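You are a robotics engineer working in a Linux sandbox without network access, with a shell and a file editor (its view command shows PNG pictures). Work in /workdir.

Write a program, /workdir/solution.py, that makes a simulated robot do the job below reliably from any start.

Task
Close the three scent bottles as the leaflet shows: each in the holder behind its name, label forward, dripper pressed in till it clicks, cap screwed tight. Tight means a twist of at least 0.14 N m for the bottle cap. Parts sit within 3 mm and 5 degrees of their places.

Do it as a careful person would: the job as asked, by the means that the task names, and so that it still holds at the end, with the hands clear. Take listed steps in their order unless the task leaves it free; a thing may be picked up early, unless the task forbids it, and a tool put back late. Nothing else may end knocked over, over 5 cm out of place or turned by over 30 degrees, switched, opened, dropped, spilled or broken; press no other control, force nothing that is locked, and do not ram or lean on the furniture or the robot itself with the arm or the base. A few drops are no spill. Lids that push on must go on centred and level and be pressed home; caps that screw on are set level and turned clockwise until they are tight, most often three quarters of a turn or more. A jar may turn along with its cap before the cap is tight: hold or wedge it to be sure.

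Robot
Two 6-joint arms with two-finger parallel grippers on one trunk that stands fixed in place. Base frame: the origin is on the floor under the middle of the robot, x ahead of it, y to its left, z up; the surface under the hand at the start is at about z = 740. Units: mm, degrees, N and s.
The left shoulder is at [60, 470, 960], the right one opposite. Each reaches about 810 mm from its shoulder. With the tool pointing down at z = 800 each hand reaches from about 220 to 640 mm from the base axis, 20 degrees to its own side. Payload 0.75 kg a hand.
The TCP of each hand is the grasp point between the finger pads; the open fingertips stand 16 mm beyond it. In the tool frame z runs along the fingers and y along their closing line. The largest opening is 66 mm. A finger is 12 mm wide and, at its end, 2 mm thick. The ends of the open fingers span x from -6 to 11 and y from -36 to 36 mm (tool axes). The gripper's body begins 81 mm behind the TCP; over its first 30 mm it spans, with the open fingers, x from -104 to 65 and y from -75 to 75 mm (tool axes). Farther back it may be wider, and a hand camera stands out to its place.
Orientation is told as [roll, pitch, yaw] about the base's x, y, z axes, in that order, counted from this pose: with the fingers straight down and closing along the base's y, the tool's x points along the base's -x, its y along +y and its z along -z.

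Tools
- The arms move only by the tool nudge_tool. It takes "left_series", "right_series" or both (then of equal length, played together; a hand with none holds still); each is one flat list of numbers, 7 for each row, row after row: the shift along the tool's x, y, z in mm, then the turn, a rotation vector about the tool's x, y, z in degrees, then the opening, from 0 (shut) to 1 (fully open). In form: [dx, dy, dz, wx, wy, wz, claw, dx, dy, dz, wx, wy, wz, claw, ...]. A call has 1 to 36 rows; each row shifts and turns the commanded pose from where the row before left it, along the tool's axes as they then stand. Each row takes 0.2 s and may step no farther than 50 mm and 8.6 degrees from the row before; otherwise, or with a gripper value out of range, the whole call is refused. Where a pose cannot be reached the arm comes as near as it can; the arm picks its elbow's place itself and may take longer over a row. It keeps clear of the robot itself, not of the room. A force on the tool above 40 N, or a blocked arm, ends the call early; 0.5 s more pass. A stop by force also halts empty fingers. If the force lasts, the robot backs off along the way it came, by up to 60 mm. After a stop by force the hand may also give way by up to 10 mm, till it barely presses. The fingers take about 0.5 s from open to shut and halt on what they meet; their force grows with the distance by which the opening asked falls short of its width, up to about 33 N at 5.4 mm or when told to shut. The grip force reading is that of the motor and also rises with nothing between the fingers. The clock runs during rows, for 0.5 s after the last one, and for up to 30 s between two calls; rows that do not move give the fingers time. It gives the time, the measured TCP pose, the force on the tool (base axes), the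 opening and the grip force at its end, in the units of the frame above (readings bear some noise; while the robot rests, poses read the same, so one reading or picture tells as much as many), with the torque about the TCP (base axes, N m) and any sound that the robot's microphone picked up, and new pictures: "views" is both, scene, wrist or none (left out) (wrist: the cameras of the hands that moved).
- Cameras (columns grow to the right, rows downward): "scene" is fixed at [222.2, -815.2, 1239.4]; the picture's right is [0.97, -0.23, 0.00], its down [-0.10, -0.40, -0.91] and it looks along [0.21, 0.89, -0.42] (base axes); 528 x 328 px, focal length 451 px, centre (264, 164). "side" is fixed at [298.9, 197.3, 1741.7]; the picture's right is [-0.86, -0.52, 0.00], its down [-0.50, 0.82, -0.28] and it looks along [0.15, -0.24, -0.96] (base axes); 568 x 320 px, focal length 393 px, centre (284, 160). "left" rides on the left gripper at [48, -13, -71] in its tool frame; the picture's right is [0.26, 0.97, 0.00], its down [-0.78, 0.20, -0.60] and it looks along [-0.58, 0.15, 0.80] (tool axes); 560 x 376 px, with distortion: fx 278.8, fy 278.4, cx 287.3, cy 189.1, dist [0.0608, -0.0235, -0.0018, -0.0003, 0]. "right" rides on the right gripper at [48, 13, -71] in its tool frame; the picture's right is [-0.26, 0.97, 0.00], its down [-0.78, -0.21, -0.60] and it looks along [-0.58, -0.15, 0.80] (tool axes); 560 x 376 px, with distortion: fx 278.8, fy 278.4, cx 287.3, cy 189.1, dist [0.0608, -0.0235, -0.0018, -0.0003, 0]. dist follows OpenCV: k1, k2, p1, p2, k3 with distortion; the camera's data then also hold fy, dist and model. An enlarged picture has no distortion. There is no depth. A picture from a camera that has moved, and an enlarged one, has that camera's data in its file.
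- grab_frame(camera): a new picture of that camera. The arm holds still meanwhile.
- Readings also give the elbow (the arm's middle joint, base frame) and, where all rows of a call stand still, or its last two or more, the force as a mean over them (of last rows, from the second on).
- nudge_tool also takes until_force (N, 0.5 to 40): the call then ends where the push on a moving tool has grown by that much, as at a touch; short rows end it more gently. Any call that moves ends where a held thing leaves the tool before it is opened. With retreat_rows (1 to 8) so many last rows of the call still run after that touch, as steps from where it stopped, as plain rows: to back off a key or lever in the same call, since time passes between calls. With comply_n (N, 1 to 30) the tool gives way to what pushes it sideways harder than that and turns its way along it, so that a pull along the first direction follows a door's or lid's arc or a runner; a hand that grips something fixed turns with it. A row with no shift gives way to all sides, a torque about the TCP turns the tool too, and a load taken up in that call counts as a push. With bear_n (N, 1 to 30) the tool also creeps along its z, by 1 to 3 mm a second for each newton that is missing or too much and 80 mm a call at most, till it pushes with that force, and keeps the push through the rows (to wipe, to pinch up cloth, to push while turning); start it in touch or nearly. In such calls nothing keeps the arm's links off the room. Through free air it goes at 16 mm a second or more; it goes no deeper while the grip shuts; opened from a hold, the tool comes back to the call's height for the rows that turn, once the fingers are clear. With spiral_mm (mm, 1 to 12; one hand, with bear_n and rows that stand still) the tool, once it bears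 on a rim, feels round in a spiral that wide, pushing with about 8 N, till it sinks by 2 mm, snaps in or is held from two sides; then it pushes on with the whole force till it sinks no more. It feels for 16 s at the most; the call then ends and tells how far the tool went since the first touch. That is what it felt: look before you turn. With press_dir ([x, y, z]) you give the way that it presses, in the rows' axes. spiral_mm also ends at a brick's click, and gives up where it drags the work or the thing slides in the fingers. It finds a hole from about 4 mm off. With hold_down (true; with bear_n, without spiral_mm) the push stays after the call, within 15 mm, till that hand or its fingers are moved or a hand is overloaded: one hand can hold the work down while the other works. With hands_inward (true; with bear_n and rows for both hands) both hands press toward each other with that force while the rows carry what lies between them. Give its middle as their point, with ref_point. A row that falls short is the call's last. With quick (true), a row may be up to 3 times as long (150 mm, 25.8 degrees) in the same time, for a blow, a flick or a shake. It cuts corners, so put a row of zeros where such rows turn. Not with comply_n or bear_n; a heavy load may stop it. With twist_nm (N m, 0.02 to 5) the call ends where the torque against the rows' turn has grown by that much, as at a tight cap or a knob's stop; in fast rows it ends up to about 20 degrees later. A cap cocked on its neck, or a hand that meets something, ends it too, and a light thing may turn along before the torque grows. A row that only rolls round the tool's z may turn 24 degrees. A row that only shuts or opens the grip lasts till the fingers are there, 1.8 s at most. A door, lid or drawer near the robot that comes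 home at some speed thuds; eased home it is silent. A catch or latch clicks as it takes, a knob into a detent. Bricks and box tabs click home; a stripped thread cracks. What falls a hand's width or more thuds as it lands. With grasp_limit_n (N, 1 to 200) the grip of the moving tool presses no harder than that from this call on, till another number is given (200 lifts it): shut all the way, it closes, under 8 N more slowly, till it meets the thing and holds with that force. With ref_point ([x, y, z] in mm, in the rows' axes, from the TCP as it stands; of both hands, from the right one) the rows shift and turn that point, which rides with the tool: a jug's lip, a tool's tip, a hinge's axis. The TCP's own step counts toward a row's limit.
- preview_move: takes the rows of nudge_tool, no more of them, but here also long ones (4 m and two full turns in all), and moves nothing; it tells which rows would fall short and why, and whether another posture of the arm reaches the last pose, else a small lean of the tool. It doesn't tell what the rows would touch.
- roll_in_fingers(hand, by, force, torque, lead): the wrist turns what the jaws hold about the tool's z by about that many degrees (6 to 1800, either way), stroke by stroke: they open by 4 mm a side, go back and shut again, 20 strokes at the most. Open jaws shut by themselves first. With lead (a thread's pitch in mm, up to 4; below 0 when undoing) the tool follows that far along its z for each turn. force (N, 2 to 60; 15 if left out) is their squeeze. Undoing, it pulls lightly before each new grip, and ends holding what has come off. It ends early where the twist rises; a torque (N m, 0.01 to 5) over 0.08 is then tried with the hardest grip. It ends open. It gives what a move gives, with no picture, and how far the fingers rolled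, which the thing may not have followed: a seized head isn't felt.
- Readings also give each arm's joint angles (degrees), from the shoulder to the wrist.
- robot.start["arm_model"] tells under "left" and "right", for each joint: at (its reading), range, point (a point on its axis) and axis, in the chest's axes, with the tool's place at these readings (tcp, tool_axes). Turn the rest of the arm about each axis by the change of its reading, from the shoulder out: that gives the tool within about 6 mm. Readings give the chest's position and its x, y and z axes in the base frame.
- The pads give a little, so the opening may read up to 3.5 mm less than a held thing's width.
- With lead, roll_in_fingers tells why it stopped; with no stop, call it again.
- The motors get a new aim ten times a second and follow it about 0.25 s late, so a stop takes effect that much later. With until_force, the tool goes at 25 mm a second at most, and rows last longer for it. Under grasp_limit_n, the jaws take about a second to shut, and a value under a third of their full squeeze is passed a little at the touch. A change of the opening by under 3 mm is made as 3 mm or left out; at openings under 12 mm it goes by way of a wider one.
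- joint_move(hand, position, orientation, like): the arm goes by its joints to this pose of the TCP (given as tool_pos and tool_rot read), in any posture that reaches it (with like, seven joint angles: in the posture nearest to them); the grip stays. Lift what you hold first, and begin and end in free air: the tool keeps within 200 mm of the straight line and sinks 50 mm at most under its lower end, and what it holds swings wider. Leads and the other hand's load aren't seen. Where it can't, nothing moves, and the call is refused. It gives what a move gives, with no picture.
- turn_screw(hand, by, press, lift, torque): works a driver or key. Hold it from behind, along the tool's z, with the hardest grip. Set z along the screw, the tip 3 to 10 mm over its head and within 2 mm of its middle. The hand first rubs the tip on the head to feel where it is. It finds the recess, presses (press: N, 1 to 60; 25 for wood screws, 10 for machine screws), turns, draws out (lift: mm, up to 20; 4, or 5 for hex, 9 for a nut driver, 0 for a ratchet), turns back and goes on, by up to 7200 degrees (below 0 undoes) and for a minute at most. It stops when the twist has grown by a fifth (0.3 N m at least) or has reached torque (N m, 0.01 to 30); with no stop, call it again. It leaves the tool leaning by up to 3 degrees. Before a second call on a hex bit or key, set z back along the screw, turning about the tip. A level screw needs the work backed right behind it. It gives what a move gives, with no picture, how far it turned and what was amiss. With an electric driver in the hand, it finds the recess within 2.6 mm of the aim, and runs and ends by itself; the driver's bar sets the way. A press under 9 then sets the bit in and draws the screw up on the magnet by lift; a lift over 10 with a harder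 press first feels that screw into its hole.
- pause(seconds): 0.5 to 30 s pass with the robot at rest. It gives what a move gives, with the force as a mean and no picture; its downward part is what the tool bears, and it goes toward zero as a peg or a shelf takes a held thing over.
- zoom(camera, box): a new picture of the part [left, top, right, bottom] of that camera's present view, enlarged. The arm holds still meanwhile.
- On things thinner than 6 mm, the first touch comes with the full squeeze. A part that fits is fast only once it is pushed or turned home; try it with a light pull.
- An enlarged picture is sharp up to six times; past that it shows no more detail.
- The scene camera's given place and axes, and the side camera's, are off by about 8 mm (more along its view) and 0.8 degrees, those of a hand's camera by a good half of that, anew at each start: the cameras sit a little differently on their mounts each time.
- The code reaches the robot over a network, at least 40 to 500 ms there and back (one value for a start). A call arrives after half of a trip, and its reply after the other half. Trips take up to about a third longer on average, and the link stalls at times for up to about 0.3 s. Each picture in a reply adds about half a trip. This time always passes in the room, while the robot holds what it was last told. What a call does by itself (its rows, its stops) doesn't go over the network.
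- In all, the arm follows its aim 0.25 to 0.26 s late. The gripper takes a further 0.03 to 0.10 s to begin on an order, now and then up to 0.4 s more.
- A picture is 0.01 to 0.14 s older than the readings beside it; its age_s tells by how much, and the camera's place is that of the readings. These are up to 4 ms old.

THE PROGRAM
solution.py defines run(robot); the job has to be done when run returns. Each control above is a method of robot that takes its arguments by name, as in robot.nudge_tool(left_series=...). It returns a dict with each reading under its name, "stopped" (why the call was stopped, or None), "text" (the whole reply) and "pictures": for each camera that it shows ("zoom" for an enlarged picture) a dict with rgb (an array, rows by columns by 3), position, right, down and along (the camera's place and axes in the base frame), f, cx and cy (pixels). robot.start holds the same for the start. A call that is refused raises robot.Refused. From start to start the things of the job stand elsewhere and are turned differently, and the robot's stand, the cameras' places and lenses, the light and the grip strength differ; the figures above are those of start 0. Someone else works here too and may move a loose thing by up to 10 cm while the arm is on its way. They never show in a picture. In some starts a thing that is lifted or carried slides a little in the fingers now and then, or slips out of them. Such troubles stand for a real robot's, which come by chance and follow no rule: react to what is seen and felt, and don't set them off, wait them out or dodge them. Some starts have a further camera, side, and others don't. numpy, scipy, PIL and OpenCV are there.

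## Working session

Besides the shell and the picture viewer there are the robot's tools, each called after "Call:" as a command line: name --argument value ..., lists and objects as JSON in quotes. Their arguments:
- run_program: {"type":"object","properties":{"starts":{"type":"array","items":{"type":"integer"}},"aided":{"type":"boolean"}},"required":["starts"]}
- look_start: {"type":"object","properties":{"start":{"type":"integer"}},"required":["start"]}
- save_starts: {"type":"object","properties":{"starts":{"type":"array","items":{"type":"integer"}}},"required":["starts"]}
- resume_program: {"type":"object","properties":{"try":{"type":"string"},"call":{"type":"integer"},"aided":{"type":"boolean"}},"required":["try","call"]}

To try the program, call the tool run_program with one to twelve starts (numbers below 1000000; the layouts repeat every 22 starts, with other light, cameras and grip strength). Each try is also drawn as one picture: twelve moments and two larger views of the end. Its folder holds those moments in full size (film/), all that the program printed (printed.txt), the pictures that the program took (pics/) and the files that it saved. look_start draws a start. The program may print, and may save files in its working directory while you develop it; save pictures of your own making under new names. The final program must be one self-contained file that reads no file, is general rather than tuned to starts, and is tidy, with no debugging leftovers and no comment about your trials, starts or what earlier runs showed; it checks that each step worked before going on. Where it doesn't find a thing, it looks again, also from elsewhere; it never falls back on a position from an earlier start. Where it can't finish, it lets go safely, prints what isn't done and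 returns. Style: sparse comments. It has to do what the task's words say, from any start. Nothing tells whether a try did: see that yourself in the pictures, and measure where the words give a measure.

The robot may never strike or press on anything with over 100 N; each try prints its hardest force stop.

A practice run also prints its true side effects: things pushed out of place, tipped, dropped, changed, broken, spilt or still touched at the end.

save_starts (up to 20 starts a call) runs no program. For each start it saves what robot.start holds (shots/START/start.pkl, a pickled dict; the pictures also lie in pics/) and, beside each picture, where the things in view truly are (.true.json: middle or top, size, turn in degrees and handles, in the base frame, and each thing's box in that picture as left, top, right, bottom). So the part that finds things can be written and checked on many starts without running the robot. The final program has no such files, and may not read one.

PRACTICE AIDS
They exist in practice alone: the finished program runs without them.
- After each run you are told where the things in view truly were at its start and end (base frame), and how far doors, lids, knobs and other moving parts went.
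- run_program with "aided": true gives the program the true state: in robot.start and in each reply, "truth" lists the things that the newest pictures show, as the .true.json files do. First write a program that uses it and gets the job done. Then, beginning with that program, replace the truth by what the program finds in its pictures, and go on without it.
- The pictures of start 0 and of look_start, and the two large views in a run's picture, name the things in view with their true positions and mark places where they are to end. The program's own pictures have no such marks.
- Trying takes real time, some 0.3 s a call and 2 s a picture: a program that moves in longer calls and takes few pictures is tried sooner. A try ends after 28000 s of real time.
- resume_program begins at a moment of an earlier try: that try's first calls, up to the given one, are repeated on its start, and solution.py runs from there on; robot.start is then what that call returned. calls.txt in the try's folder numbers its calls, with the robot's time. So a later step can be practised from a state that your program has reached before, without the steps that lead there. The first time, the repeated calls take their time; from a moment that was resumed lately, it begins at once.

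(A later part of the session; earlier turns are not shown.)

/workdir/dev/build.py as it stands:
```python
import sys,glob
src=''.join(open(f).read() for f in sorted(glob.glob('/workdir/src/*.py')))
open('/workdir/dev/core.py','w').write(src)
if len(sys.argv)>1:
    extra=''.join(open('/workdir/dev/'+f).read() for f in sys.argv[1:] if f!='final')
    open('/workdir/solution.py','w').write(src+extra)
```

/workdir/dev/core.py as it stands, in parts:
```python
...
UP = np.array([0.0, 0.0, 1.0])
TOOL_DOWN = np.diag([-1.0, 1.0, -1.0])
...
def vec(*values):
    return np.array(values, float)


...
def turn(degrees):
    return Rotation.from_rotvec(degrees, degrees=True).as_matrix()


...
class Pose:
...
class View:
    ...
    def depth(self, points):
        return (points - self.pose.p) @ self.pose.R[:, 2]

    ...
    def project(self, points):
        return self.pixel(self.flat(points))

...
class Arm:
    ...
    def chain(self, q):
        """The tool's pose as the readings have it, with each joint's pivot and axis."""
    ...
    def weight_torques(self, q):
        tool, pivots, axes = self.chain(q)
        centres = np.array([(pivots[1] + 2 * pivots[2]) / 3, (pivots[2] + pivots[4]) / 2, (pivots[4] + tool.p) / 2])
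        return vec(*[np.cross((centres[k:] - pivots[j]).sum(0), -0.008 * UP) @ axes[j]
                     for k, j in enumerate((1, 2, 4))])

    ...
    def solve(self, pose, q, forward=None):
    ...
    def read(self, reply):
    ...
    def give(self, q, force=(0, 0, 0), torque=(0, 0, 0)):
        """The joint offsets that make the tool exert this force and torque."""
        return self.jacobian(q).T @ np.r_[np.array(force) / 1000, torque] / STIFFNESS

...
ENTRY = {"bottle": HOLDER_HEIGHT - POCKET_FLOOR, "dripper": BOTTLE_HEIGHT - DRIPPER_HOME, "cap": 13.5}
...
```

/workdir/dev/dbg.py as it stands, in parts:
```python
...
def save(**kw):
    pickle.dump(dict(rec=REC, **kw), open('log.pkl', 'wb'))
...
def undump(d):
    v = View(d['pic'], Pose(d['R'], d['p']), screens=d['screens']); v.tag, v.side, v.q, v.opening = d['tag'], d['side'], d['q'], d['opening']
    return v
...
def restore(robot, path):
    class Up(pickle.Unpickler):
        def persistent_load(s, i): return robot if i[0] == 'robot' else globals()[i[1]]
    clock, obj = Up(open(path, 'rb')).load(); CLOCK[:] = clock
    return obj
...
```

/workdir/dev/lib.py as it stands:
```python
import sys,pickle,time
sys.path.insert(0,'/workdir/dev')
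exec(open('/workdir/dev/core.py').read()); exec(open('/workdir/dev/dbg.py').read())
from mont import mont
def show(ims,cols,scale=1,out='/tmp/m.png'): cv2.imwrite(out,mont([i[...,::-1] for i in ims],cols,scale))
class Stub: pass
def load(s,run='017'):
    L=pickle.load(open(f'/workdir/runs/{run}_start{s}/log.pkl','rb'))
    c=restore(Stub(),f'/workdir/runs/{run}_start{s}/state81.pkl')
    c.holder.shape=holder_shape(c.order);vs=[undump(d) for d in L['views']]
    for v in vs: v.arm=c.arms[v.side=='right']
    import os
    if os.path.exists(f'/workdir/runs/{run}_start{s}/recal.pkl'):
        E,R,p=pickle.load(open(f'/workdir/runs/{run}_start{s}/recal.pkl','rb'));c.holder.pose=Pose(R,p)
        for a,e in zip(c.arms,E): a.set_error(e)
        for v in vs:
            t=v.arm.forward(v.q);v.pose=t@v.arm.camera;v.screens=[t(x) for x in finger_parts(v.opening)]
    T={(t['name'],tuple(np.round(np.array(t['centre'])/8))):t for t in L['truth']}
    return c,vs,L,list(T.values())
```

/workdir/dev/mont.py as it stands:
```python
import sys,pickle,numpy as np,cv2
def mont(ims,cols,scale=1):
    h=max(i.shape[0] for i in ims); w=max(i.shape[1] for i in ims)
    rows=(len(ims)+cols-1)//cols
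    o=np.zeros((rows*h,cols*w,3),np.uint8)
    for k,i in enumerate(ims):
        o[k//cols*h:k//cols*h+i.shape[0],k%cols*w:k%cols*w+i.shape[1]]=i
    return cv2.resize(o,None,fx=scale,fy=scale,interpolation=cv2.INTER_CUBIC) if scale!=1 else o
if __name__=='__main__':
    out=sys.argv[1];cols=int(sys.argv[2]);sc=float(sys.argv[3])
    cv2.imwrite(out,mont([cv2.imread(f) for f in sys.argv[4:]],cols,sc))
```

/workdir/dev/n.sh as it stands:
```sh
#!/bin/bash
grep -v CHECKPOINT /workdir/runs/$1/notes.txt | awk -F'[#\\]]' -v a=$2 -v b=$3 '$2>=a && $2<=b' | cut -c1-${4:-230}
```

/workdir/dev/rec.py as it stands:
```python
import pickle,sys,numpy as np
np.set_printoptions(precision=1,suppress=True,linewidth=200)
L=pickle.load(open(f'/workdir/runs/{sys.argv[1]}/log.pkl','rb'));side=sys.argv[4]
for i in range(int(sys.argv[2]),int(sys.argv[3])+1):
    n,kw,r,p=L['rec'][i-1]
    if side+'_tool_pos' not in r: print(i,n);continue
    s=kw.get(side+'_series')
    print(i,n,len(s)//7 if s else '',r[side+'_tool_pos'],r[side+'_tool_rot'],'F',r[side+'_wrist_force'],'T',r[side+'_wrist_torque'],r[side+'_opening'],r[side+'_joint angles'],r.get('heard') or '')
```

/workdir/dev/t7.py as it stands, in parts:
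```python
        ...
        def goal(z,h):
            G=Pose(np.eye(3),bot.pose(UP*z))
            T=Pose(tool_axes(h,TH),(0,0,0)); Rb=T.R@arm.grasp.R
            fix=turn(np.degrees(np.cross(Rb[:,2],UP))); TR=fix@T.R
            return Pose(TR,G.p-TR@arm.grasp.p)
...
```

```bash
cd /workdir && python3 dev/rec.py 022_start94 243 286 left | cut -c1-190; dev/n.sh 022_start94 254 290 900 | grep -v "seat \|label"; python3 - <<'EOF'
import pickle
L=pickle.load(open('/workdir/runs/022_start94/log.pkl','rb'))
for i in (245,248,251,254):
    print(i,[t for t in L['rec'][i-1][2].get('truth',[]) if 'scent bottle' in t['name']])
EOF
python3 dev/mont.py /tmp/m.png 3 0.9 runs/022_start94/v0248.jpg runs/022_start94/v0251.jpg runs/022_start94/v0254.jpg
```

```text
243 nudge_tool 1 [615.0, 139.9, 841.7] [0.6, -45.4, 10.4] F [4.2, -2.8, -4.6] T [0.15, 0.11, 0.23] 44.1 [40.7, 51.6, 0.0, 61.4, -49.7, 47.2, 79.9] 
244 pause  [615.0, 139.6, 842.7] [0.4, -45.4, 10.4] F [3.2, -2.7, -3.8] T [0.17, 0.14, 0.2] 44.1 [40.7, 51.6, 0.0, 61.4, -49.7, 47.2, 79.9] 
245 zoom
246 nudge_tool 2 [615.1, 138.4, 844.0] [0.0, -45.3, 10.6] F [3.7, -3.2, 0.7] T [0.19, 0.03, 0.18] 20.4 [40.7, 51.4, 0.0, 61.3, -49.3, 47.1, 79.7] 
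247 pause  [615.3, 138.2, 844.5] [-0.1, -45.3, 10.7] F [-4.2, 3.7, -0.3] T [-0.26, -0.08, -0.22] 20.4 [40.7, 51.4, 0.0, 61.2, -49.3, 47.1, 79.7] 
248 zoom
249 nudge_tool 7 [612.8, 140.3, 845.8] [1.6, -44.3, 9.6] F [-0.9, -0.6, -3.9] T [-0.2, -0.15, -0.22] 20.4 [40.7, 51.3, 0.0, 60.7, -47.6, 48.7, 77.4] 
250 pause  [613.0, 140.0, 847.0] [1.5, -44.3, 9.7] F [0.9, 0.4, -6.8] T [-0.16, -0.14, -0.18] 20.4 [40.7, 51.2, 0.0, 60.6, -47.6, 48.7, 77.4] 
251 zoom
252 nudge_tool 32 [531.0, -24.2, 871.0] [2.2, -43.3, -69.9] F [10.9, -9.2, -5.3] T [-0.07, -0.28, 0.14] 20.6 [41.5, 50.5, 0.0, 56.6, 29.8, 36.1, -46.1] 
253 pause  [530.2, -24.3, 870.9] [2.1, -43.3, -69.9] F [10.9, -9.7, -4.3] T [-0.04, -0.25, 0.15] 20.6 [41.5, 50.5, 0.0, 56.7, 29.8, 36.3, -46.1] 
254 zoom
255 nudge_tool 2 [530.5, -20.9, 900.1] [2.8, -34.1, -69.6] F [-16.5, 15.7, -2.1] T [-0.17, -0.13, 0.06] 20.6 [42.7, 53.1, 0.0, 42.1, 15.1, 53.6, -31.7] 
256 pause  [530.2, -21.3, 900.0] [2.8, -34.1, -69.6] F [-9.0, 9.5, 0.1] T [-0.04, 0.0, 0.0] 20.6 [42.7, 53.1, 0.0, 42.0, 15.0, 53.6, -31.6] 
257 nudge_tool 6 [528.9, -20.3, 910.6] [2.6, -33.5, -69.7] F [-7.3, 6.3, -6.9] T [-0.22, -0.14, 0.08] 20.6 [42.8, 53.0, 0.0, 40.1, 14.5, 56.3, -31.0] 
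258 nudge_tool 36 [616.5, 151.8, 884.5] [0.9, -21.7, 12.6] F [-8.5, 5.3, -0.6] T [0.04, 0.02, 0.0] 19.7 [34.8, 61.1, 0.0, 25.5, -16.6, 79.4, 48.6] 
259 nudge_tool 5 [624.3, 146.4, 880.9] [-0.2, -22.4, 13.1] F [-2.3, 1.3, 5.6] T [0.14, 0.31, 0.08] 19.7 [34.8, 67.8, 0.0, 13.1, -16.3, 83.8, 47.3] 
260 nudge_tool 1 [626.5, 144.5, 882.5] [-1.1, -23.1, 13.5] F [-3.8, 3.3, 4.0] T [-0.08, -0.21, -0.03] 19.7 [34.8, 67.0, 0.0, 14.6, -16.4, 82.1, 47.9] 
261 nudge_tool 1 [619.3, 149.1, 839.5] [1.9, -20.4, 12.2] F [19.7, -13.7, -2.6] T [0.07, 0.12, 0.03] 19.7 [34.8, 67.3, 0.0, 21.6, -16.4, 78.7, 48.7] 
262 nudge_tool 1 [624.5, 146.6, 853.4] [0.4, -22.0, 12.7] F [4.0, -1.8, 2.0] T [0.12, 0.33, 0.03] 19.7 [34.8, 66.9, 0.0, 20.0, -16.6, 78.7, 48.7] 
263 nudge_tool 1 [623.1, 144.8, 845.6] [0.4, -21.9, 12.4] F [-13.6, 9.2, -2.2] T [-0.07, -0.21, -0.05] 19.7 [34.9, 66.1, 0.0, 23.2, -16.6, 76.4, 49.2] 
264 nudge_tool 1 [622.6, 146.2, 838.3] [0.9, -21.5, 12.3] F [14.2, -9.9, -2.9] T [0.1, 0.24, 0.04] 19.7 [34.8, 66.8, 0.0, 23.1, -16.6, 76.4, 49.2] 
265 nudge_tool 1 [624.6, 145.1, 839.1] [0.1, -22.1, 12.4] F [15.7, -11.1, -0.4] T [0.22, 0.22, 0.1] 19.7 [34.8, 66.1, 0.0, 24.4, -16.6, 74.8, 49.4] 
266 nudge_tool 1 [624.3, 145.4, 838.2] [-0.1, -22.2, 12.5] F [21.2, -14.4, 2.0] T [0.17, 0.27, 0.07] 19.7 [34.8, 65.2, 0.0, 26.5, -16.7, 73.4, 49.9] 
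267 nudge_tool 1 [624.2, 145.4, 838.3] [-0.2, -22.3, 12.5] F [5.6, -5.3, -0.3] T [0.22, 0.23, 0.08] 19.7 [34.8, 65.0, 0.0, 26.8, -16.8, 73.3, 50.0] 
268 nudge_tool 1 [624.8, 144.9, 837.4] [-0.5, -22.6, 12.7] F [18.2, -14.8, 4.8] T [0.22, 0.25, 0.13] 19.7 [34.8, 64.6, 0.0, 28.0, -16.9, 72.2, 50.4] 
269 nudge_tool 1 [624.5, 145.1, 837.2] [-0.7, -22.8, 12.7] F [18.7, -13.7, 6.0] T [0.17, 0.22, 0.11] 19.7 [34.8, 63.7, 0.0, 29.8, -17.0, 71.0, 50.7] 
270 nudge_tool 1 [624.3, 145.1, 837.0] [-0.8, -22.9, 12.8] F [18.7, -14.7, 7.3] T [0.19, 0.19, 0.06] 19.7 [34.8, 63.4, 0.0, 30.4, -17.1, 70.5, 50.9] 
271 nudge_tool 1 [624.2, 145.1, 836.7] [-1.0, -23.2, 12.8] F [18.0, -14.1, 7.5] T [0.21, 0.19, 0.1] 19.7 [34.8, 62.7, 0.0, 31.9, -17.3, 69.5, 51.2] 
272 nudge_tool 1 [622.8, 146.1, 837.1] [-0.6, -22.8, 13.0] F [-5.7, 3.2, 4.9] T [0.1, 0.0, 0.06] 19.7 [34.9, 62.9, 0.0, 31.4, -17.3, 70.3, 51.3] 
273 nudge_tool 1 [623.9, 145.7, 836.7] [-0.8, -22.9, 13.0] F [-20.9, 14.4, 4.9] T [0.01, -0.16, 0.05] 19.7 [34.8, 63.1, 0.0, 31.2, -17.3, 70.2, 51.2] 
274 nudge_tool 1 [624.2, 145.6, 836.7] [-0.7, -22.9, 13.0] F [-21.3, 14.2, 6.5] T [-0.09, -0.32, -0.06] 19.7 [34.8, 63.4, 0.0, 30.6, -17.2, 70.5, 51.1] 
275 nudge_tool 1 [624.0, 145.4, 836.4] [-0.6, -23.0, 12.9] F [-19.4, 13.1, 6.4] T [-0.03, -0.2, -0.01] 19.7 [34.9, 63.5, 0.0, 30.4, -17.4, 70.6, 51.2] 
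276 nudge_tool 1 [621.4, 143.8, 831.1] [-0.5, -22.4, 12.6] F [-18.6, 11.8, 3.8] T [-0.14, -0.43, -0.11] 19.7 [35.0, 63.8, 0.0, 30.7, -17.0, 70.5, 51.0] 
277 nudge_tool 1 [619.4, 144.4, 824.8] [0.0, -21.8, 12.2] F [9.0, -9.0, 5.9] T [0.17, 0.07, 0.03] 19.9 [35.1, 64.2, 0.0, 30.9, -16.9, 70.5, 50.9] 
278 nudge_tool 2 [617.4, 145.7, 815.3] [0.5, -21.4, 11.9] F [10.4, -7.8, 1.9] T [0.22, 0.23, 0.05] 43.7 [35.0, 64.3, 0.0, 32.3, -16.9, 69.6, 50.9] 
279 pause  [617.2, 145.8, 814.9] [0.6, -21.3, 11.9] F [9.5, -7.1, 0.7] T [0.16, 0.19, 0.09] 43.7 [35.0, 64.3, 0.0, 32.4, -16.9, 69.6, 50.9] 
280 nudge_tool 11 [607.7, 153.3, 896.7] [1.1, -20.8, 11.7] F [-1.4, 1.2, -7.1] T [-0.12, -0.29, -0.05] 43.7 [34.9, 57.3, 0.0, 30.6, -16.0, 78.8, 48.1] 
281 joint_move  [606.1, 154.8, 889.5] [1.7, -20.2, 11.5] F [-19.2, 13.4, -1.8] T [-0.15, -0.27, -0.04] 43.7 [34.9, 57.6, 0.0, 31.2, -16.0, 78.7, 48.1] 
282 nudge_tool 28 [578.8, 271.1, 928.0] [0.0, -18.3, -105.3] F [-21.2, 4.3, -4.1] T [0.0, -0.27, 0.11] 43.7 [14.5, 44.7, 0.0, 47.9, 18.3, 87.8, -91.7] 
283 nudge_tool 2 [579.5, 271.2, 927.7] [0.0, -18.3, -105.4] F [-12.4, 2.7, -1.7] T [0.07, -0.2, 0.08] 65.7 [14.5, 45.0, 0.0, 47.5, 18.3, 87.9, -91.7] 
284 pause  [579.6, 271.3, 927.6] [0.0, -18.4, -105.4] F [-10.7, 2.2, -1.1] T [0.03, -0.17, 0.06] 65.7 [14.5, 45.0, 0.0, 47.5, 18.3, 87.9, -91.7] 
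285 grab_frame
286 nudge_tool 7 [476.3, 299.0, 1008.0] [1.0, 1.3, -91.2] F [14.4, -5.6, 1.5] T [-0.17, -0.26, -0.02] 65.7 [23.0, 17.9, 0.0, 75.8, -1.6, 85.8, -68.1] 
[383s #254] grip bottle [548.08 -54.95 776.87] yaw 1.13 lean [-7.85 20.52] slid [ 13.75 -33.74   6.51] 0.68 115 20.6 33.3
[421s #276] lower -8.9,27.8,28.4/-4 -3.8,8.0,51.8/-2 0.0,0.0,38.0/6 -2.6,2.1,39.6/4 5.4,-3.4,-3.0/-3 -0.5,-0.5,10.7/2 1.0,1.0,2.9/-2 1.6,-0.5,-4.4/-3 -0.8,0.7,-3.6/-0 -0.5,0.4,-4.6/2 -0.6,0.5,-4.5/-0 -1.2,0.9,-5.4/5 -0.9,0.6,-5.7/6 -0.8,0.6,-5.9/7 -0.8,0.5,-6.2/8 0.8,-0.5,-5.8/5 -0.3,-0.1,-6.2/5 -0.6,0.0,-6.2/6 -0.6,0.2,-6.5/6 2.1,1.9,-11.7/4
245 [{'name': 'spearmint scent bottle', 'centre': [538.0, 41.0, 796.0], 'size': [40.0, 40.0, 96.0], 'yaw': -90.0, 'tilt': 0, 'foot_top_z': [748.0, 844.0]}, {'name': 'eucalyptus scent bottle', 'centre': [626.0, 152.0, 788.0], 'size': [40.0, 40.0, 96.0], 'yaw': -9.0, 'tilt': 0, 'foot_top_z': [740.0, 836.0]}, {'name': 'rosemary scent bottle', 'centre': [538.0, -102.0, 796.0], 'size': [40.0, 40.0, 96.0], 'yaw': -89.0, 'tilt': 0, 'foot_top_z': [748.0, 844.0]}, {'name': 'scent bottle leaflet', 'centre': [784.0, -3.0, 873.0], 'size': [420.0, 193.0, 265.0], 'yaw': -88.0, 'tilt': 0, 'foot_top_z': [740.0, 1005.0]}]
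248 [{'name': 'spearmint scent bottle', 'centre': [538.0, 41.0, 796.0], 'size': [40.0, 40.0, 96.0], 'yaw': -90.0, 'tilt': 0, 'foot_top_z': [748.0, 844.0]}, {'name': 'eucalyptus scent bottle', 'centre': [626.0, 151.0, 789.0], 'size': [40.0, 40.0, 96.0], 'yaw': -9.0, 'tilt': 0, 'foot_top_z': [741.0, 838.0]}, {'name': 'rosemary scent bottle', 'centre': [538.0, -102.0, 796.0], 'size': [40.0, 40.0, 96.0], 'yaw': -89.0, 'tilt': 0, 'foot_top_z': [748.0, 844.0]}, {'name': 'scent bottle leaflet', 'centre': [784.0, -3.0, 873.0], 'size': [420.0, 193.0, 265.0], 'yaw': -88.0, 'tilt': 0, 'foot_top_z': [740.0, 1005.0]}]
251 [{'name': 'spearmint scent bottle', 'centre': [538.0, 41.0, 796.0], 'size': [40.0, 40.0, 96.0], 'yaw': -90.0, 'tilt': 0, 'foot_top_z': [748.0, 844.0]}, {'name': 'eucalyptus scent bottle', 'centre': [623.0, 153.0, 791.0], 'size': [40.0, 40.0, 96.0], 'yaw': -9.0, 'tilt': 2, 'foot_top_z': [742.0, 840.0]}, {'name': 'rosemary scent bottle', 'centre': [538.0, -102.0, 796.0], 'size': [40.0, 40.0, 96.0], 'yaw': -89.0, 'tilt': 0, 'foot_top_z': [748.0, 844.0]}, {'name': 'scent bottle leaflet', 'centre': [784.0, -3.0, 873.0], 'size': [420.0, 193.0, 265.0], 'yaw': -88.0, 'tilt': 0, 'foot_top_z': [740.0, 1005.0]}]
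254 [{'name': 'spearmint scent bottle', 'centre': [538.0, 41.0, 796.0], 'size': [40.0, 40.0, 96.0], 'yaw': -90.0, 'tilt': 0, 'foot_top_z': [748.0, 844.0]}, {'name': 'eucalyptus scent bottle', 'centre': [544.0, -43.0, 821.0], 'size': [40.0, 40.0, 96.0], 'yaw': -91.0, 'tilt': 26, 'foot_top_z': [766.0, 876.0]}, {'name': 'rosemary scent bottle', 'centre': [538.0, -102.0, 796.0], 'size': [40.0, 40.0, 96.0], 'yaw': -89.0, 'tilt': 0, 'foot_top_z': [748.0, 844.0]}, {'name': 'scent bottle leaflet', 'centre': [784.0, -3.0, 873.0], 'size': [420.0, 193.0, 265.0], 'yaw': -88.0, 'tilt': 0, 'foot_top_z': [740.0, 1005.0]}]
```

View /tmp/m.png

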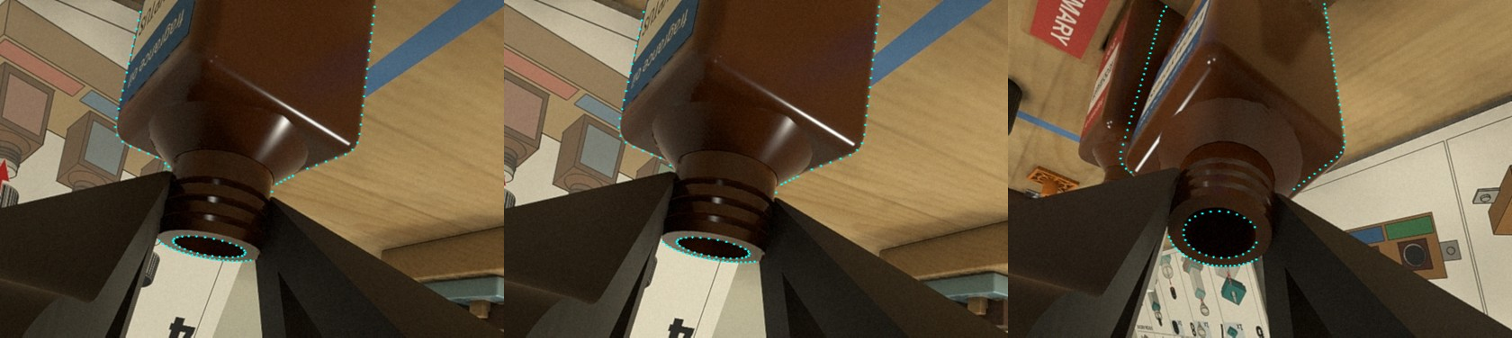

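```bash
cd /workdir && python3 dev/build.py && cat > dev/sag.py <<'EOF'
exec(open('/workdir/dev/lib.py').read())
import glob,re
for run in sorted(sum([glob.glob(f'/workdir/runs/{r}_start*') for r in sys.argv[1:]],[])):
    L=open(run+'/notes.txt').read().split('\n');out=[];g=[]
    for l in L[:-1]:
        n=int(re.search(r'#(\d+)',l)[1])
        if 'CHECKPOINT' in l: w=restore(Stub(),f'{run}/state{n}.pkl')
        if '] MOVE' in l: g=[];kind=l.split()[3];side=re.search('left|right',l)[0];slot=l.split()[-1];goal=vec(*re.findall(r'\[([^\[\]]*)\] yaw',l)[1].split())
        if '] grip' in l:
            g.append(vec(*re.search(r'\[([^\[\]]*)\] yaw',l)[1].split()))
            if len(g)==3: out.append(f"{kind[0]}{side[0]}:{g[1][2]-g[0][2]-20:.0f}/{g[2][2]-goal[2]-16-(ENTRY[kind] if slot!='None' else 0):.0f}({w.cell.arms[side=='right'].lag[-1][1]:.1f})")
    print(run[-2:],*out)
EOF
python3 dev/sag.py 021 022
```

```text
66 bl:-5/-4(-1.3) br:-16/-1(-1.0) bl:-15/-8(-1.9) br:-19/-7(-1.5) dl:-7/-6(-2.6) dr:-3/-3(-2.1) dr:-4/-1(-2.3) cr:-0/-2(-2.7) cr:4/-5(-2.8) cr:1/-7(-2.9)
67 br:-6/-2(-1.3) bl:-9/-4(-0.8) bl:-15/-17(-1.2) br:-9/-6(-1.8) dr:-2/-3(-2.5) dr:5/-2(-2.6) dr:2/-2(-2.6) cr:4/-2(-2.6) cr:4/-3(-2.6) cr:1/-5(-2.6)
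68 br:-11/0(-1.5) bl:-5/-1(-1.3) bl:-16/-9(-1.6) dr:-3/-6(-1.7) dl:-5/-4(-2.7) dr:-8/-3(-2.1) cr:0/-4(-2.4) cr:0/-10(-2.9) cr:-6/-5(-2.7)
69 bl:-8/-7(-1.2) bl:-18/-16(-1.4) bl:-5/-4(-2.3) br:-11/-1(-1.4) dr:-7/-9(-1.8) dl:-8/-1(-2.6) dr:-0/-4(-2.4) cr:-2/-1(-2.4) cr:-0/-3(-2.9) cr:2/-6(-3.0)
70 bl:-3/-1(-1.1) br:-9/-2(-1.0) bl:-16/-7(-1.5) bl:-12/-4(-2.1) br:-17/-6(-1.6) dr:1/-5(-2.2) dr:0/-3(-2.5) dr:-0/-4(-2.5) cr:4/-2(-2.6) cr:2/-2(-2.8) cr:0/-4(-3.0)
71 bl:-11/-5(-1.3) br:-13/0(-1.4) bl:-16/-8(-1.8) br:-14/-7(-2.1) dr:-1/-4(-2.6) dl:-6/-2(-2.5) dr:2/-3(-2.8) cr:-1/-6(-2.7) cr:3/-7(-2.8) cr:1/-6(-2.9)
72 bl:-9/-3(-1.2) br:-11/-0(-1.3) bl:-15/-11(-1.7) dr:-4/-6(-1.8) dl:-9/-1(-2.2) dr:-6/-4(-2.3) cr:-1/-4(-2.4) cr:-4/-3(-2.8) cr:2/-5(-2.9)
73 bl:-8/-3(-1.2) bl:-8/-9(-1.8) br:-13/-1(-1.0) bl:-16/-5(-2.1) br:-15/-9(-1.6) dr:0/-2(-2.2) dr:2/-3(-2.6) dl:-12/-2(-2.1) cr:-6/-3(-2.2) cl:-14/-3(-2.3) cr:-10/-8(-2.4)
74 br:-13/2(-1.1) br:-14/-6(-1.8) bl:-15/1(-1.1) br:-6/-4(-2.2) dr:5/-4(-2.5) dr:2/-0(-2.5) dr:3/-2(-2.5) cr:1/-3(-2.3) cr:2/-3(-2.6) cr:2/-3(-2.7)
75 bl:-7/-4(-1.2) bl:-10/-9(-1.5) br:-10/-4(-1.2) bl:-9/-4(-2.3) br:-13/-10(-1.5) dr:3/-4(-2.4) dl:-3/-3(-2.8) dr:-3/-3(-2.1) cr:-1/-3(-2.3) cr:6/-6(-2.9) cr:1/-1(-2.7)
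76 br:-9/-1(-1.3) bl:-5/-3(-0.9) bl:-17/-14(-1.2) dr:-8/-9(-1.7) dl:-9/-5(-2.1) dr:-10/-7(-2.0) cr:0/-5(-2.4) cr:-1/-2(-2.8) cr:5/-7(-3.1)
77 br:-14/-1(-1.3) bl:-7/-0(-1.0) bl:-11/-9(-1.4) dr:-6/-6(-1.7) dl:-2/-2(-2.7) dr:-5/-3(-2.2) cr:-1/-4(-2.4) cr:0/-2(-2.9) cr:-4/-5(-3.0)
88 bl:-4/-2(-2.7) br:-17/-2(-3.1) bl:-18/-8(-2.7) br:-17/-7(-3.1)
89 br:-4/-3(-2.6) bl:-10/-1(-2.9) bl:-18/-16(-2.9) br:-12/-5(-2.6)
90 br:-1/-43(-2.3)
91 br:-12/-46(-1.3)
92 bl:-4/-1(-2.6) br:-7/-2(-1.4) bl:-13/-7(-2.6) bl:-12/-4(-2.6) br:-18/-7(-1.4)
93 bl:-11/-3(-2.9) br:-9/1(-2.8) bl:-15/-7(-2.9) br:-11/-5(-2.8)
94 bl:-9/-1(-2.7) br:-14/-2(-2.7) bl:-18/-9(-2.7)
95 bl:-5/-2(-2.7) bl:-7/-8(-2.7) br:-12/-1(-2.7) bl:-12/-5(-2.7) br:-11/-6(-2.7)
```

```bash
cd /workdir && cat > dev/lag0.py <<'EOF'
exec(open('/workdir/dev/lib.py').read())
import glob,re
D=[]
for run in sorted(sum([glob.glob(f'/workdir/runs/{r}_start*') for r in ('020','021','022')],[])):
    rec=pickle.load(open(run+'/log.pkl','rb'))['rec']
    st=sorted(glob.glob(run+'/state*.pkl'))
    if not st: continue
    w=restore(Stub(),st[0])
    for arm in w.cell.arms:
        aim=None;s=arm.side
        for i,(n,kw,r,p) in enumerate(rec):
            if s+'_tool_pos' not in r: continue
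            q0=arm.q.copy();arm.read(r)
            if n=='joint_move' and kw['hand']==s: aim=Pose(Rotation.from_euler('xyz',kw['orientation'],degrees=True).as_matrix()@TOOL_DOWN,kw['position'])
            if n=='nudge_tool' and kw.get(s+'_series') and aim is not None:
                rows=np.array(kw[s+'_series']).reshape(-1,7);A=[aim]
                for x in rows: aim=Pose(aim.R@turn(x[3:6]),aim.p+aim.R@x[:3]);A.append(aim)
                if r['stopped'] or 'out of reach' in r['text']: aim=None;continue
                if len(rows)<4: continue
                try: c=[arm.solve(a,arm.q,lambda q:arm.chain(q)[0]) for a in (A[0],A[-4],A[-1])]
                except Trouble: continue
                held=19.6<arm.opening<21.5 and arm.grip>20
                D.append(np.r_[int(run[-2:]),arm.sign,held,arm.weight_torques(arm.q),c[2]-arm.q,c[2]-c[1],c[2]-c[0],arm.q-q0,arm.give(arm.q,UP*1.0),arm.grip>20,i,len(rows)])
np.save('/tmp/lag.npy',np.array(D));print(len(D))
EOF
python3 dev/lag0.py; cat > dev/lag1.py <<'EOF'
import numpy as np
np.set_printoptions(precision=2,suppress=True,linewidth=200)
D=np.load('/tmp/lag.npy');run,sign,held=D[:,:3].T;T=D[:,3:6];lag,last,tot,dq,give=[D[:,6+6*k:12+6*k] for k in range(5)];grip=D[:,36]
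for j,t in ((1,0),(2,1),(4,2)):
  for way in (-1,1):
    m=(way*last[:,j]>0.15)&(way*tot[:,j]>1)&(way*dq[:,j]>0.5)&((grip==0)|(held==1))
    A=np.c_[np.ones(m.sum()),T[m,t],held[m]*give[m,j]];x=np.linalg.lstsq(A,lag[m,j],rcond=None)[0];r=lag[m,j]-A@x
    keys=np.unique(run[m]*sign[m]);per=[r[run[m]*sign[m]==k].mean() for k in keys]
    print('joint',j,way,m.sum(),int(held[m].sum()),'coef',x,'T',np.percentile(T[m,t],[5,50,95]),'res',r.std().round(2),'between',np.std(per).round(2),'give',np.median(give[m,j]).round(2))
    if j==1:
        for a,b in zip(np.arange(3,12,1.0),np.arange(4,13,1.0)):
            for h in (0,1):
                k=m&(T[:,0]>=a)&(T[:,0]<b)&(held==h)
                if k.sum()>3: print('     T',a,'held',h,k.sum(),np.percentile(lag[k,j],[5,50,95]))
EOF
python3 dev/lag1.py
```

```text
4665
joint 1 -1 388 17 coef [ 0.07 -0.34  2.26] T [3.02 7.88 9.67] res 0.47 between 0.25 give -0.12
     T 3.0 held 0 78 [-1.75 -1.35  0.44]
     T 4.0 held 0 14 [-1.95 -1.52 -0.6 ]
     T 5.0 held 0 19 [-2.26 -2.08 -1.87]
     T 6.0 held 0 41 [-2.61 -2.3  -2.  ]
     T 7.0 held 0 26 [-2.79 -2.54 -2.26]
     T 7.0 held 1 7 [-2.99 -2.88 -2.6 ]
     T 8.0 held 0 59 [-3.15 -2.86 -2.59]
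     T 8.0 held 1 4 [-3.1  -2.97 -2.91]
     T 9.0 held 0 122 [-3.51 -3.01 -2.58]
joint 1 1 644 19 coef [ 0.34 -0.07  1.14] T [6.58 9.08 9.69] res 0.22 between 0.1 give -0.13
     T 3.0 held 0 6 [-0.1   0.1   0.24]
     T 5.0 held 0 5 [-0.27 -0.21 -0.04]
     T 6.0 held 0 43 [-0.35 -0.14  0.09]
     T 7.0 held 0 90 [-0.46 -0.22 -0.03]
     T 8.0 held 0 137 [-0.56 -0.31  0.12]
     T 8.0 held 1 5 [-0.54 -0.42 -0.26]
     T 9.0 held 0 333 [-0.75 -0.35  0.01]
     T 9.0 held 1 14 [-0.76 -0.56 -0.19]
     T 10.0 held 0 8 [-0.49 -0.39  0.12]
joint 2 -1 645 45 coef [-0.36 -0.14 -1.27] T [3.33 3.68 3.94] res 0.43 between 0.21 give -0.09
joint 2 1 383 6 coef [ 0.55 -0.18 -2.04] T [2.72 3.55 3.82] res 0.42 between 0.22 give -0.08
joint 4 -1 459 5 coef [-0.18 -0.56 -0.53] T [-0.15  0.08  0.41] res 0.29 between 0.14 give -0.03
joint 4 1 747 58 coef [ 0.26 -0.37  0.6 ] T [-0.1   0.15  0.39] res 0.31 between 0.14 give -0.06
```

```bash
cd /workdir && sed -i 's/aim=None;s=arm.side/aim=arm.home;seg=0;s=arm.side/; s/kw\[.position.\])$/kw["position"]);seg=1;off=arm.q-arm.solve(aim,arm.q,lambda q:arm.chain(q)[0])/; s/i,len(rows)\])/i,len(rows),seg,off if seg else np.zeros(6)])/' dev/lag0.py && python3 dev/lag0.py && cat > dev/lag2.py <<'EOF'
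import numpy as np
np.set_printoptions(precision=2,suppress=True,linewidth=200)
D=np.load('/tmp/lag.npy');run,sign,held=D[:,:3].T;T=D[:,3:6];lag,last,tot,dq,give=[D[:,6+6*k:12+6*k] for k in range(5)];grip=D[:,36];seg=D[:,39];off=D[:,40:46]
for j,t in ((1,0),(2,1),(4,2),(0,0),(3,0),(5,0)):
 for sg in (0,1):
  for way in (-1,1):
    m=(way*last[:,j]>0.15)&(way*tot[:,j]>1)&(way*dq[:,j]>0.5)&((grip==0)|(held==1))&(seg==sg)
    A=np.c_[np.ones(m.sum()),T[m,t],held[m]*give[m,j],off[m,j]];x=np.linalg.lstsq(A,lag[m,j],rcond=None)[0];r=lag[m,j]-A@x
    keys=np.unique(run[m]*sign[m]);per=[r[run[m]*sign[m]==k].mean() for k in keys]
    print('joint',j,'seg',sg,'way',way,m.sum(),int(held[m].sum()),'coef',x,'mean',lag[m,j].mean().round(2),'T',np.percentile(T[m,t],[5,50,95]),'res',r.std().round(2),'between',np.std(per).round(2),'off',off[m,j].mean().round(2),off[m,j].std().round(2))
EOF
python3 dev/lag2.py
```

```text
7972
joint 1 seg 0 way -1 596 58 coef [ 0.56 -0.3   1.32  0.  ] mean -1.37 T [2.99 6.34 9.42] res 0.55 between 0.25 off 0.0 0.0
joint 1 seg 0 way 1 855 33 coef [ 1.59 -0.13  0.14  0.  ] mean 0.48 T [6.7  8.88 9.61] res 0.31 between 0.2 off 0.0 0.0
joint 1 seg 1 way -1 388 17 coef [-0.16 -0.34  2.58  0.98] mean -2.28 T [3.02 7.88 9.67] res 0.46 between 0.22 off 0.29 0.1
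joint 1 seg 1 way 1 644 19 coef [ 0.35 -0.07  1.13 -0.13] mean -0.31 T [6.58 9.08 9.69] res 0.22 between 0.1 off 0.29 0.09
joint 2 seg 0 way -1 796 113 coef [-3.37  0.82  0.19  0.  ] mean -0.38 T [3.41 3.66 3.91] res 0.6 between 0.25 off 0.0 0.0
joint 2 seg 0 way 1 585 8 coef [ 0.67 -0.11 -0.87  0.  ] mean 0.28 T [3.08 3.56 3.82] res 0.51 between 0.2 off 0.0 0.0
joint 2 seg 1 way -1 645 45 coef [-0.36 -0.14 -1.25 -0.16] mean -0.84 T [3.33 3.68 3.94] res 0.43 between 0.21 off -0.01 0.09
joint 2 seg 1 way 1 383 6 coef [ 0.55 -0.18 -2.09  0.12] mean -0.07 T [2.72 3.55 3.82] res 0.42 between 0.21 off -0.01 0.1
joint 4 seg 0 way -1 699 7 coef [-0.2  -0.49  0.12  0.  ] mean -0.26 T [-0.06  0.08  0.4 ] res 0.4 between 0.16 off 0.0 0.0
joint 4 seg 0 way 1 808 111 coef [ 0.2  -0.77  0.11  0.  ] mean 0.1 T [-0.09  0.11  0.39] res 0.44 between 0.17 off 0.0 0.0
joint 4 seg 1 way -1 459 5 coef [-0.18 -0.56 -0.54 -0.03] mean -0.23 T [-0.15  0.08  0.41] res 0.29 between 0.14 off 0.09 0.12
joint 4 seg 1 way 1 747 58 coef [ 0.27 -0.37  0.56 -0.08] mean 0.2 T [-0.1   0.15  0.39] res 0.31 between 0.14 off 0.09 0.11
joint 0 seg 0 way -1 637 21 coef [ 0.31 -0.06  0.    0.  ] mean -0.08 T [2.99 6.38 9.65] res 0.23 between 0.14 off 0.0 0.0
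joint 0 seg 0 way 1 519 4 coef [ 0.23 -0.    0.    0.  ] mean 0.19 T [5.48 8.18 9.43] res 0.18 between 0.07 off 0.0 0.0
joint 0 seg 1 way -1 487 7 coef [-0.18  0.    0.    0.98] mean -0.17 T [3.03 9.09 9.65] res 0.13 between 0.07 off -0.0 0.03
joint 0 seg 1 way 1 263 9 coef [ 0.3  -0.02  0.   -0.39] mean 0.15 T [6.29 9.37 9.67] res 0.11 between 0.08 off 0.0 0.03
joint 3 seg 0 way -1 797 36 coef [-0.57  0.04 -0.07  0.  ] mean -0.25 T [3.07 8.05 9.46] res 0.53 between 0.33 off 0.0 0.0
joint 3 seg 0 way 1 714 45 coef [-0.45  0.08  1.13  0.  ] mean 0.12 T [3.09 8.53 9.7 ] res 0.53 between 0.36 off 0.0 0.0
joint 3 seg 1 way -1 591 21 coef [-0.03 -0.02  0.72  0.01] mean -0.22 T [3.09 8.78 9.6 ] res 0.25 between 0.1 off -0.04 0.14
joint 3 seg 1 way 1 719 31 coef [0.   0.03 0.65 0.  ] mean 0.25 T [3.1  9.09 9.69] res 0.24 between 0.1 off -0.01 0.11
joint 5 seg 0 way -1 824 70 coef [   0.27   -0.07 -478.7     0.  ] mean -0.23 T [3.31 8.53 9.69] res 0.43 between 0.2 off 0.0 0.0
joint 5 seg 0 way 1 730 47 coef [   0.97   -0.09 -634.68    0.  ] mean 0.32 T [3.03 8.38 9.47] res 0.4 between 0.2 off 0.0 0.0
joint 5 seg 1 way -1 766 36 coef [  -0.02   -0.02 -359.11   -0.04] mean -0.19 T [3.09 9.08 9.69] res 0.28 between 0.12 off 0.01 0.1
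joint 5 seg 1 way 1 652 35 coef [ 0.19  0.01 59.34 -0.06] mean 0.24 T [3.08 8.73 9.6 ] res 0.28 between 0.1 off 0.01 0.11
```

```bash
cd /workdir && cat > dev/fall0.py <<'EOF'
exec(open('/workdir/dev/lib.py').read())
ims=[]
for s in (88,89,90,91,92,93,95):
    L=pickle.load(open(f'/workdir/runs/022_start{s}/log.pkl','rb'))
    for d in L['kept'][-1]:
        t=d['truth']
        if sys.argv[1] in t['name'] and t['tilt'] in (73,79,88,89,90,142,180):
            v=undump(d);c=vec(*t['centre']);u=v.project(c);r=int((70 if 'scent' in t['name'] else 28)*v.focal[0]/v.depth(c))
            im=cv2.getRectSubPix(np.ascontiguousarray(v.rgb),(2*r,2*r),tuple(u));im=cv2.resize(im,(190,190),interpolation=cv2.INTER_AREA)
            cv2.putText(im,f"{s} t{t['tilt']} y{t['yaw']:.0f}",(3,14),0,0.45,(255,255,0),1);ims.append(im)
show(ims,8)
EOF
python3 dev/fall0.py cap
```

```text
(no output)
```

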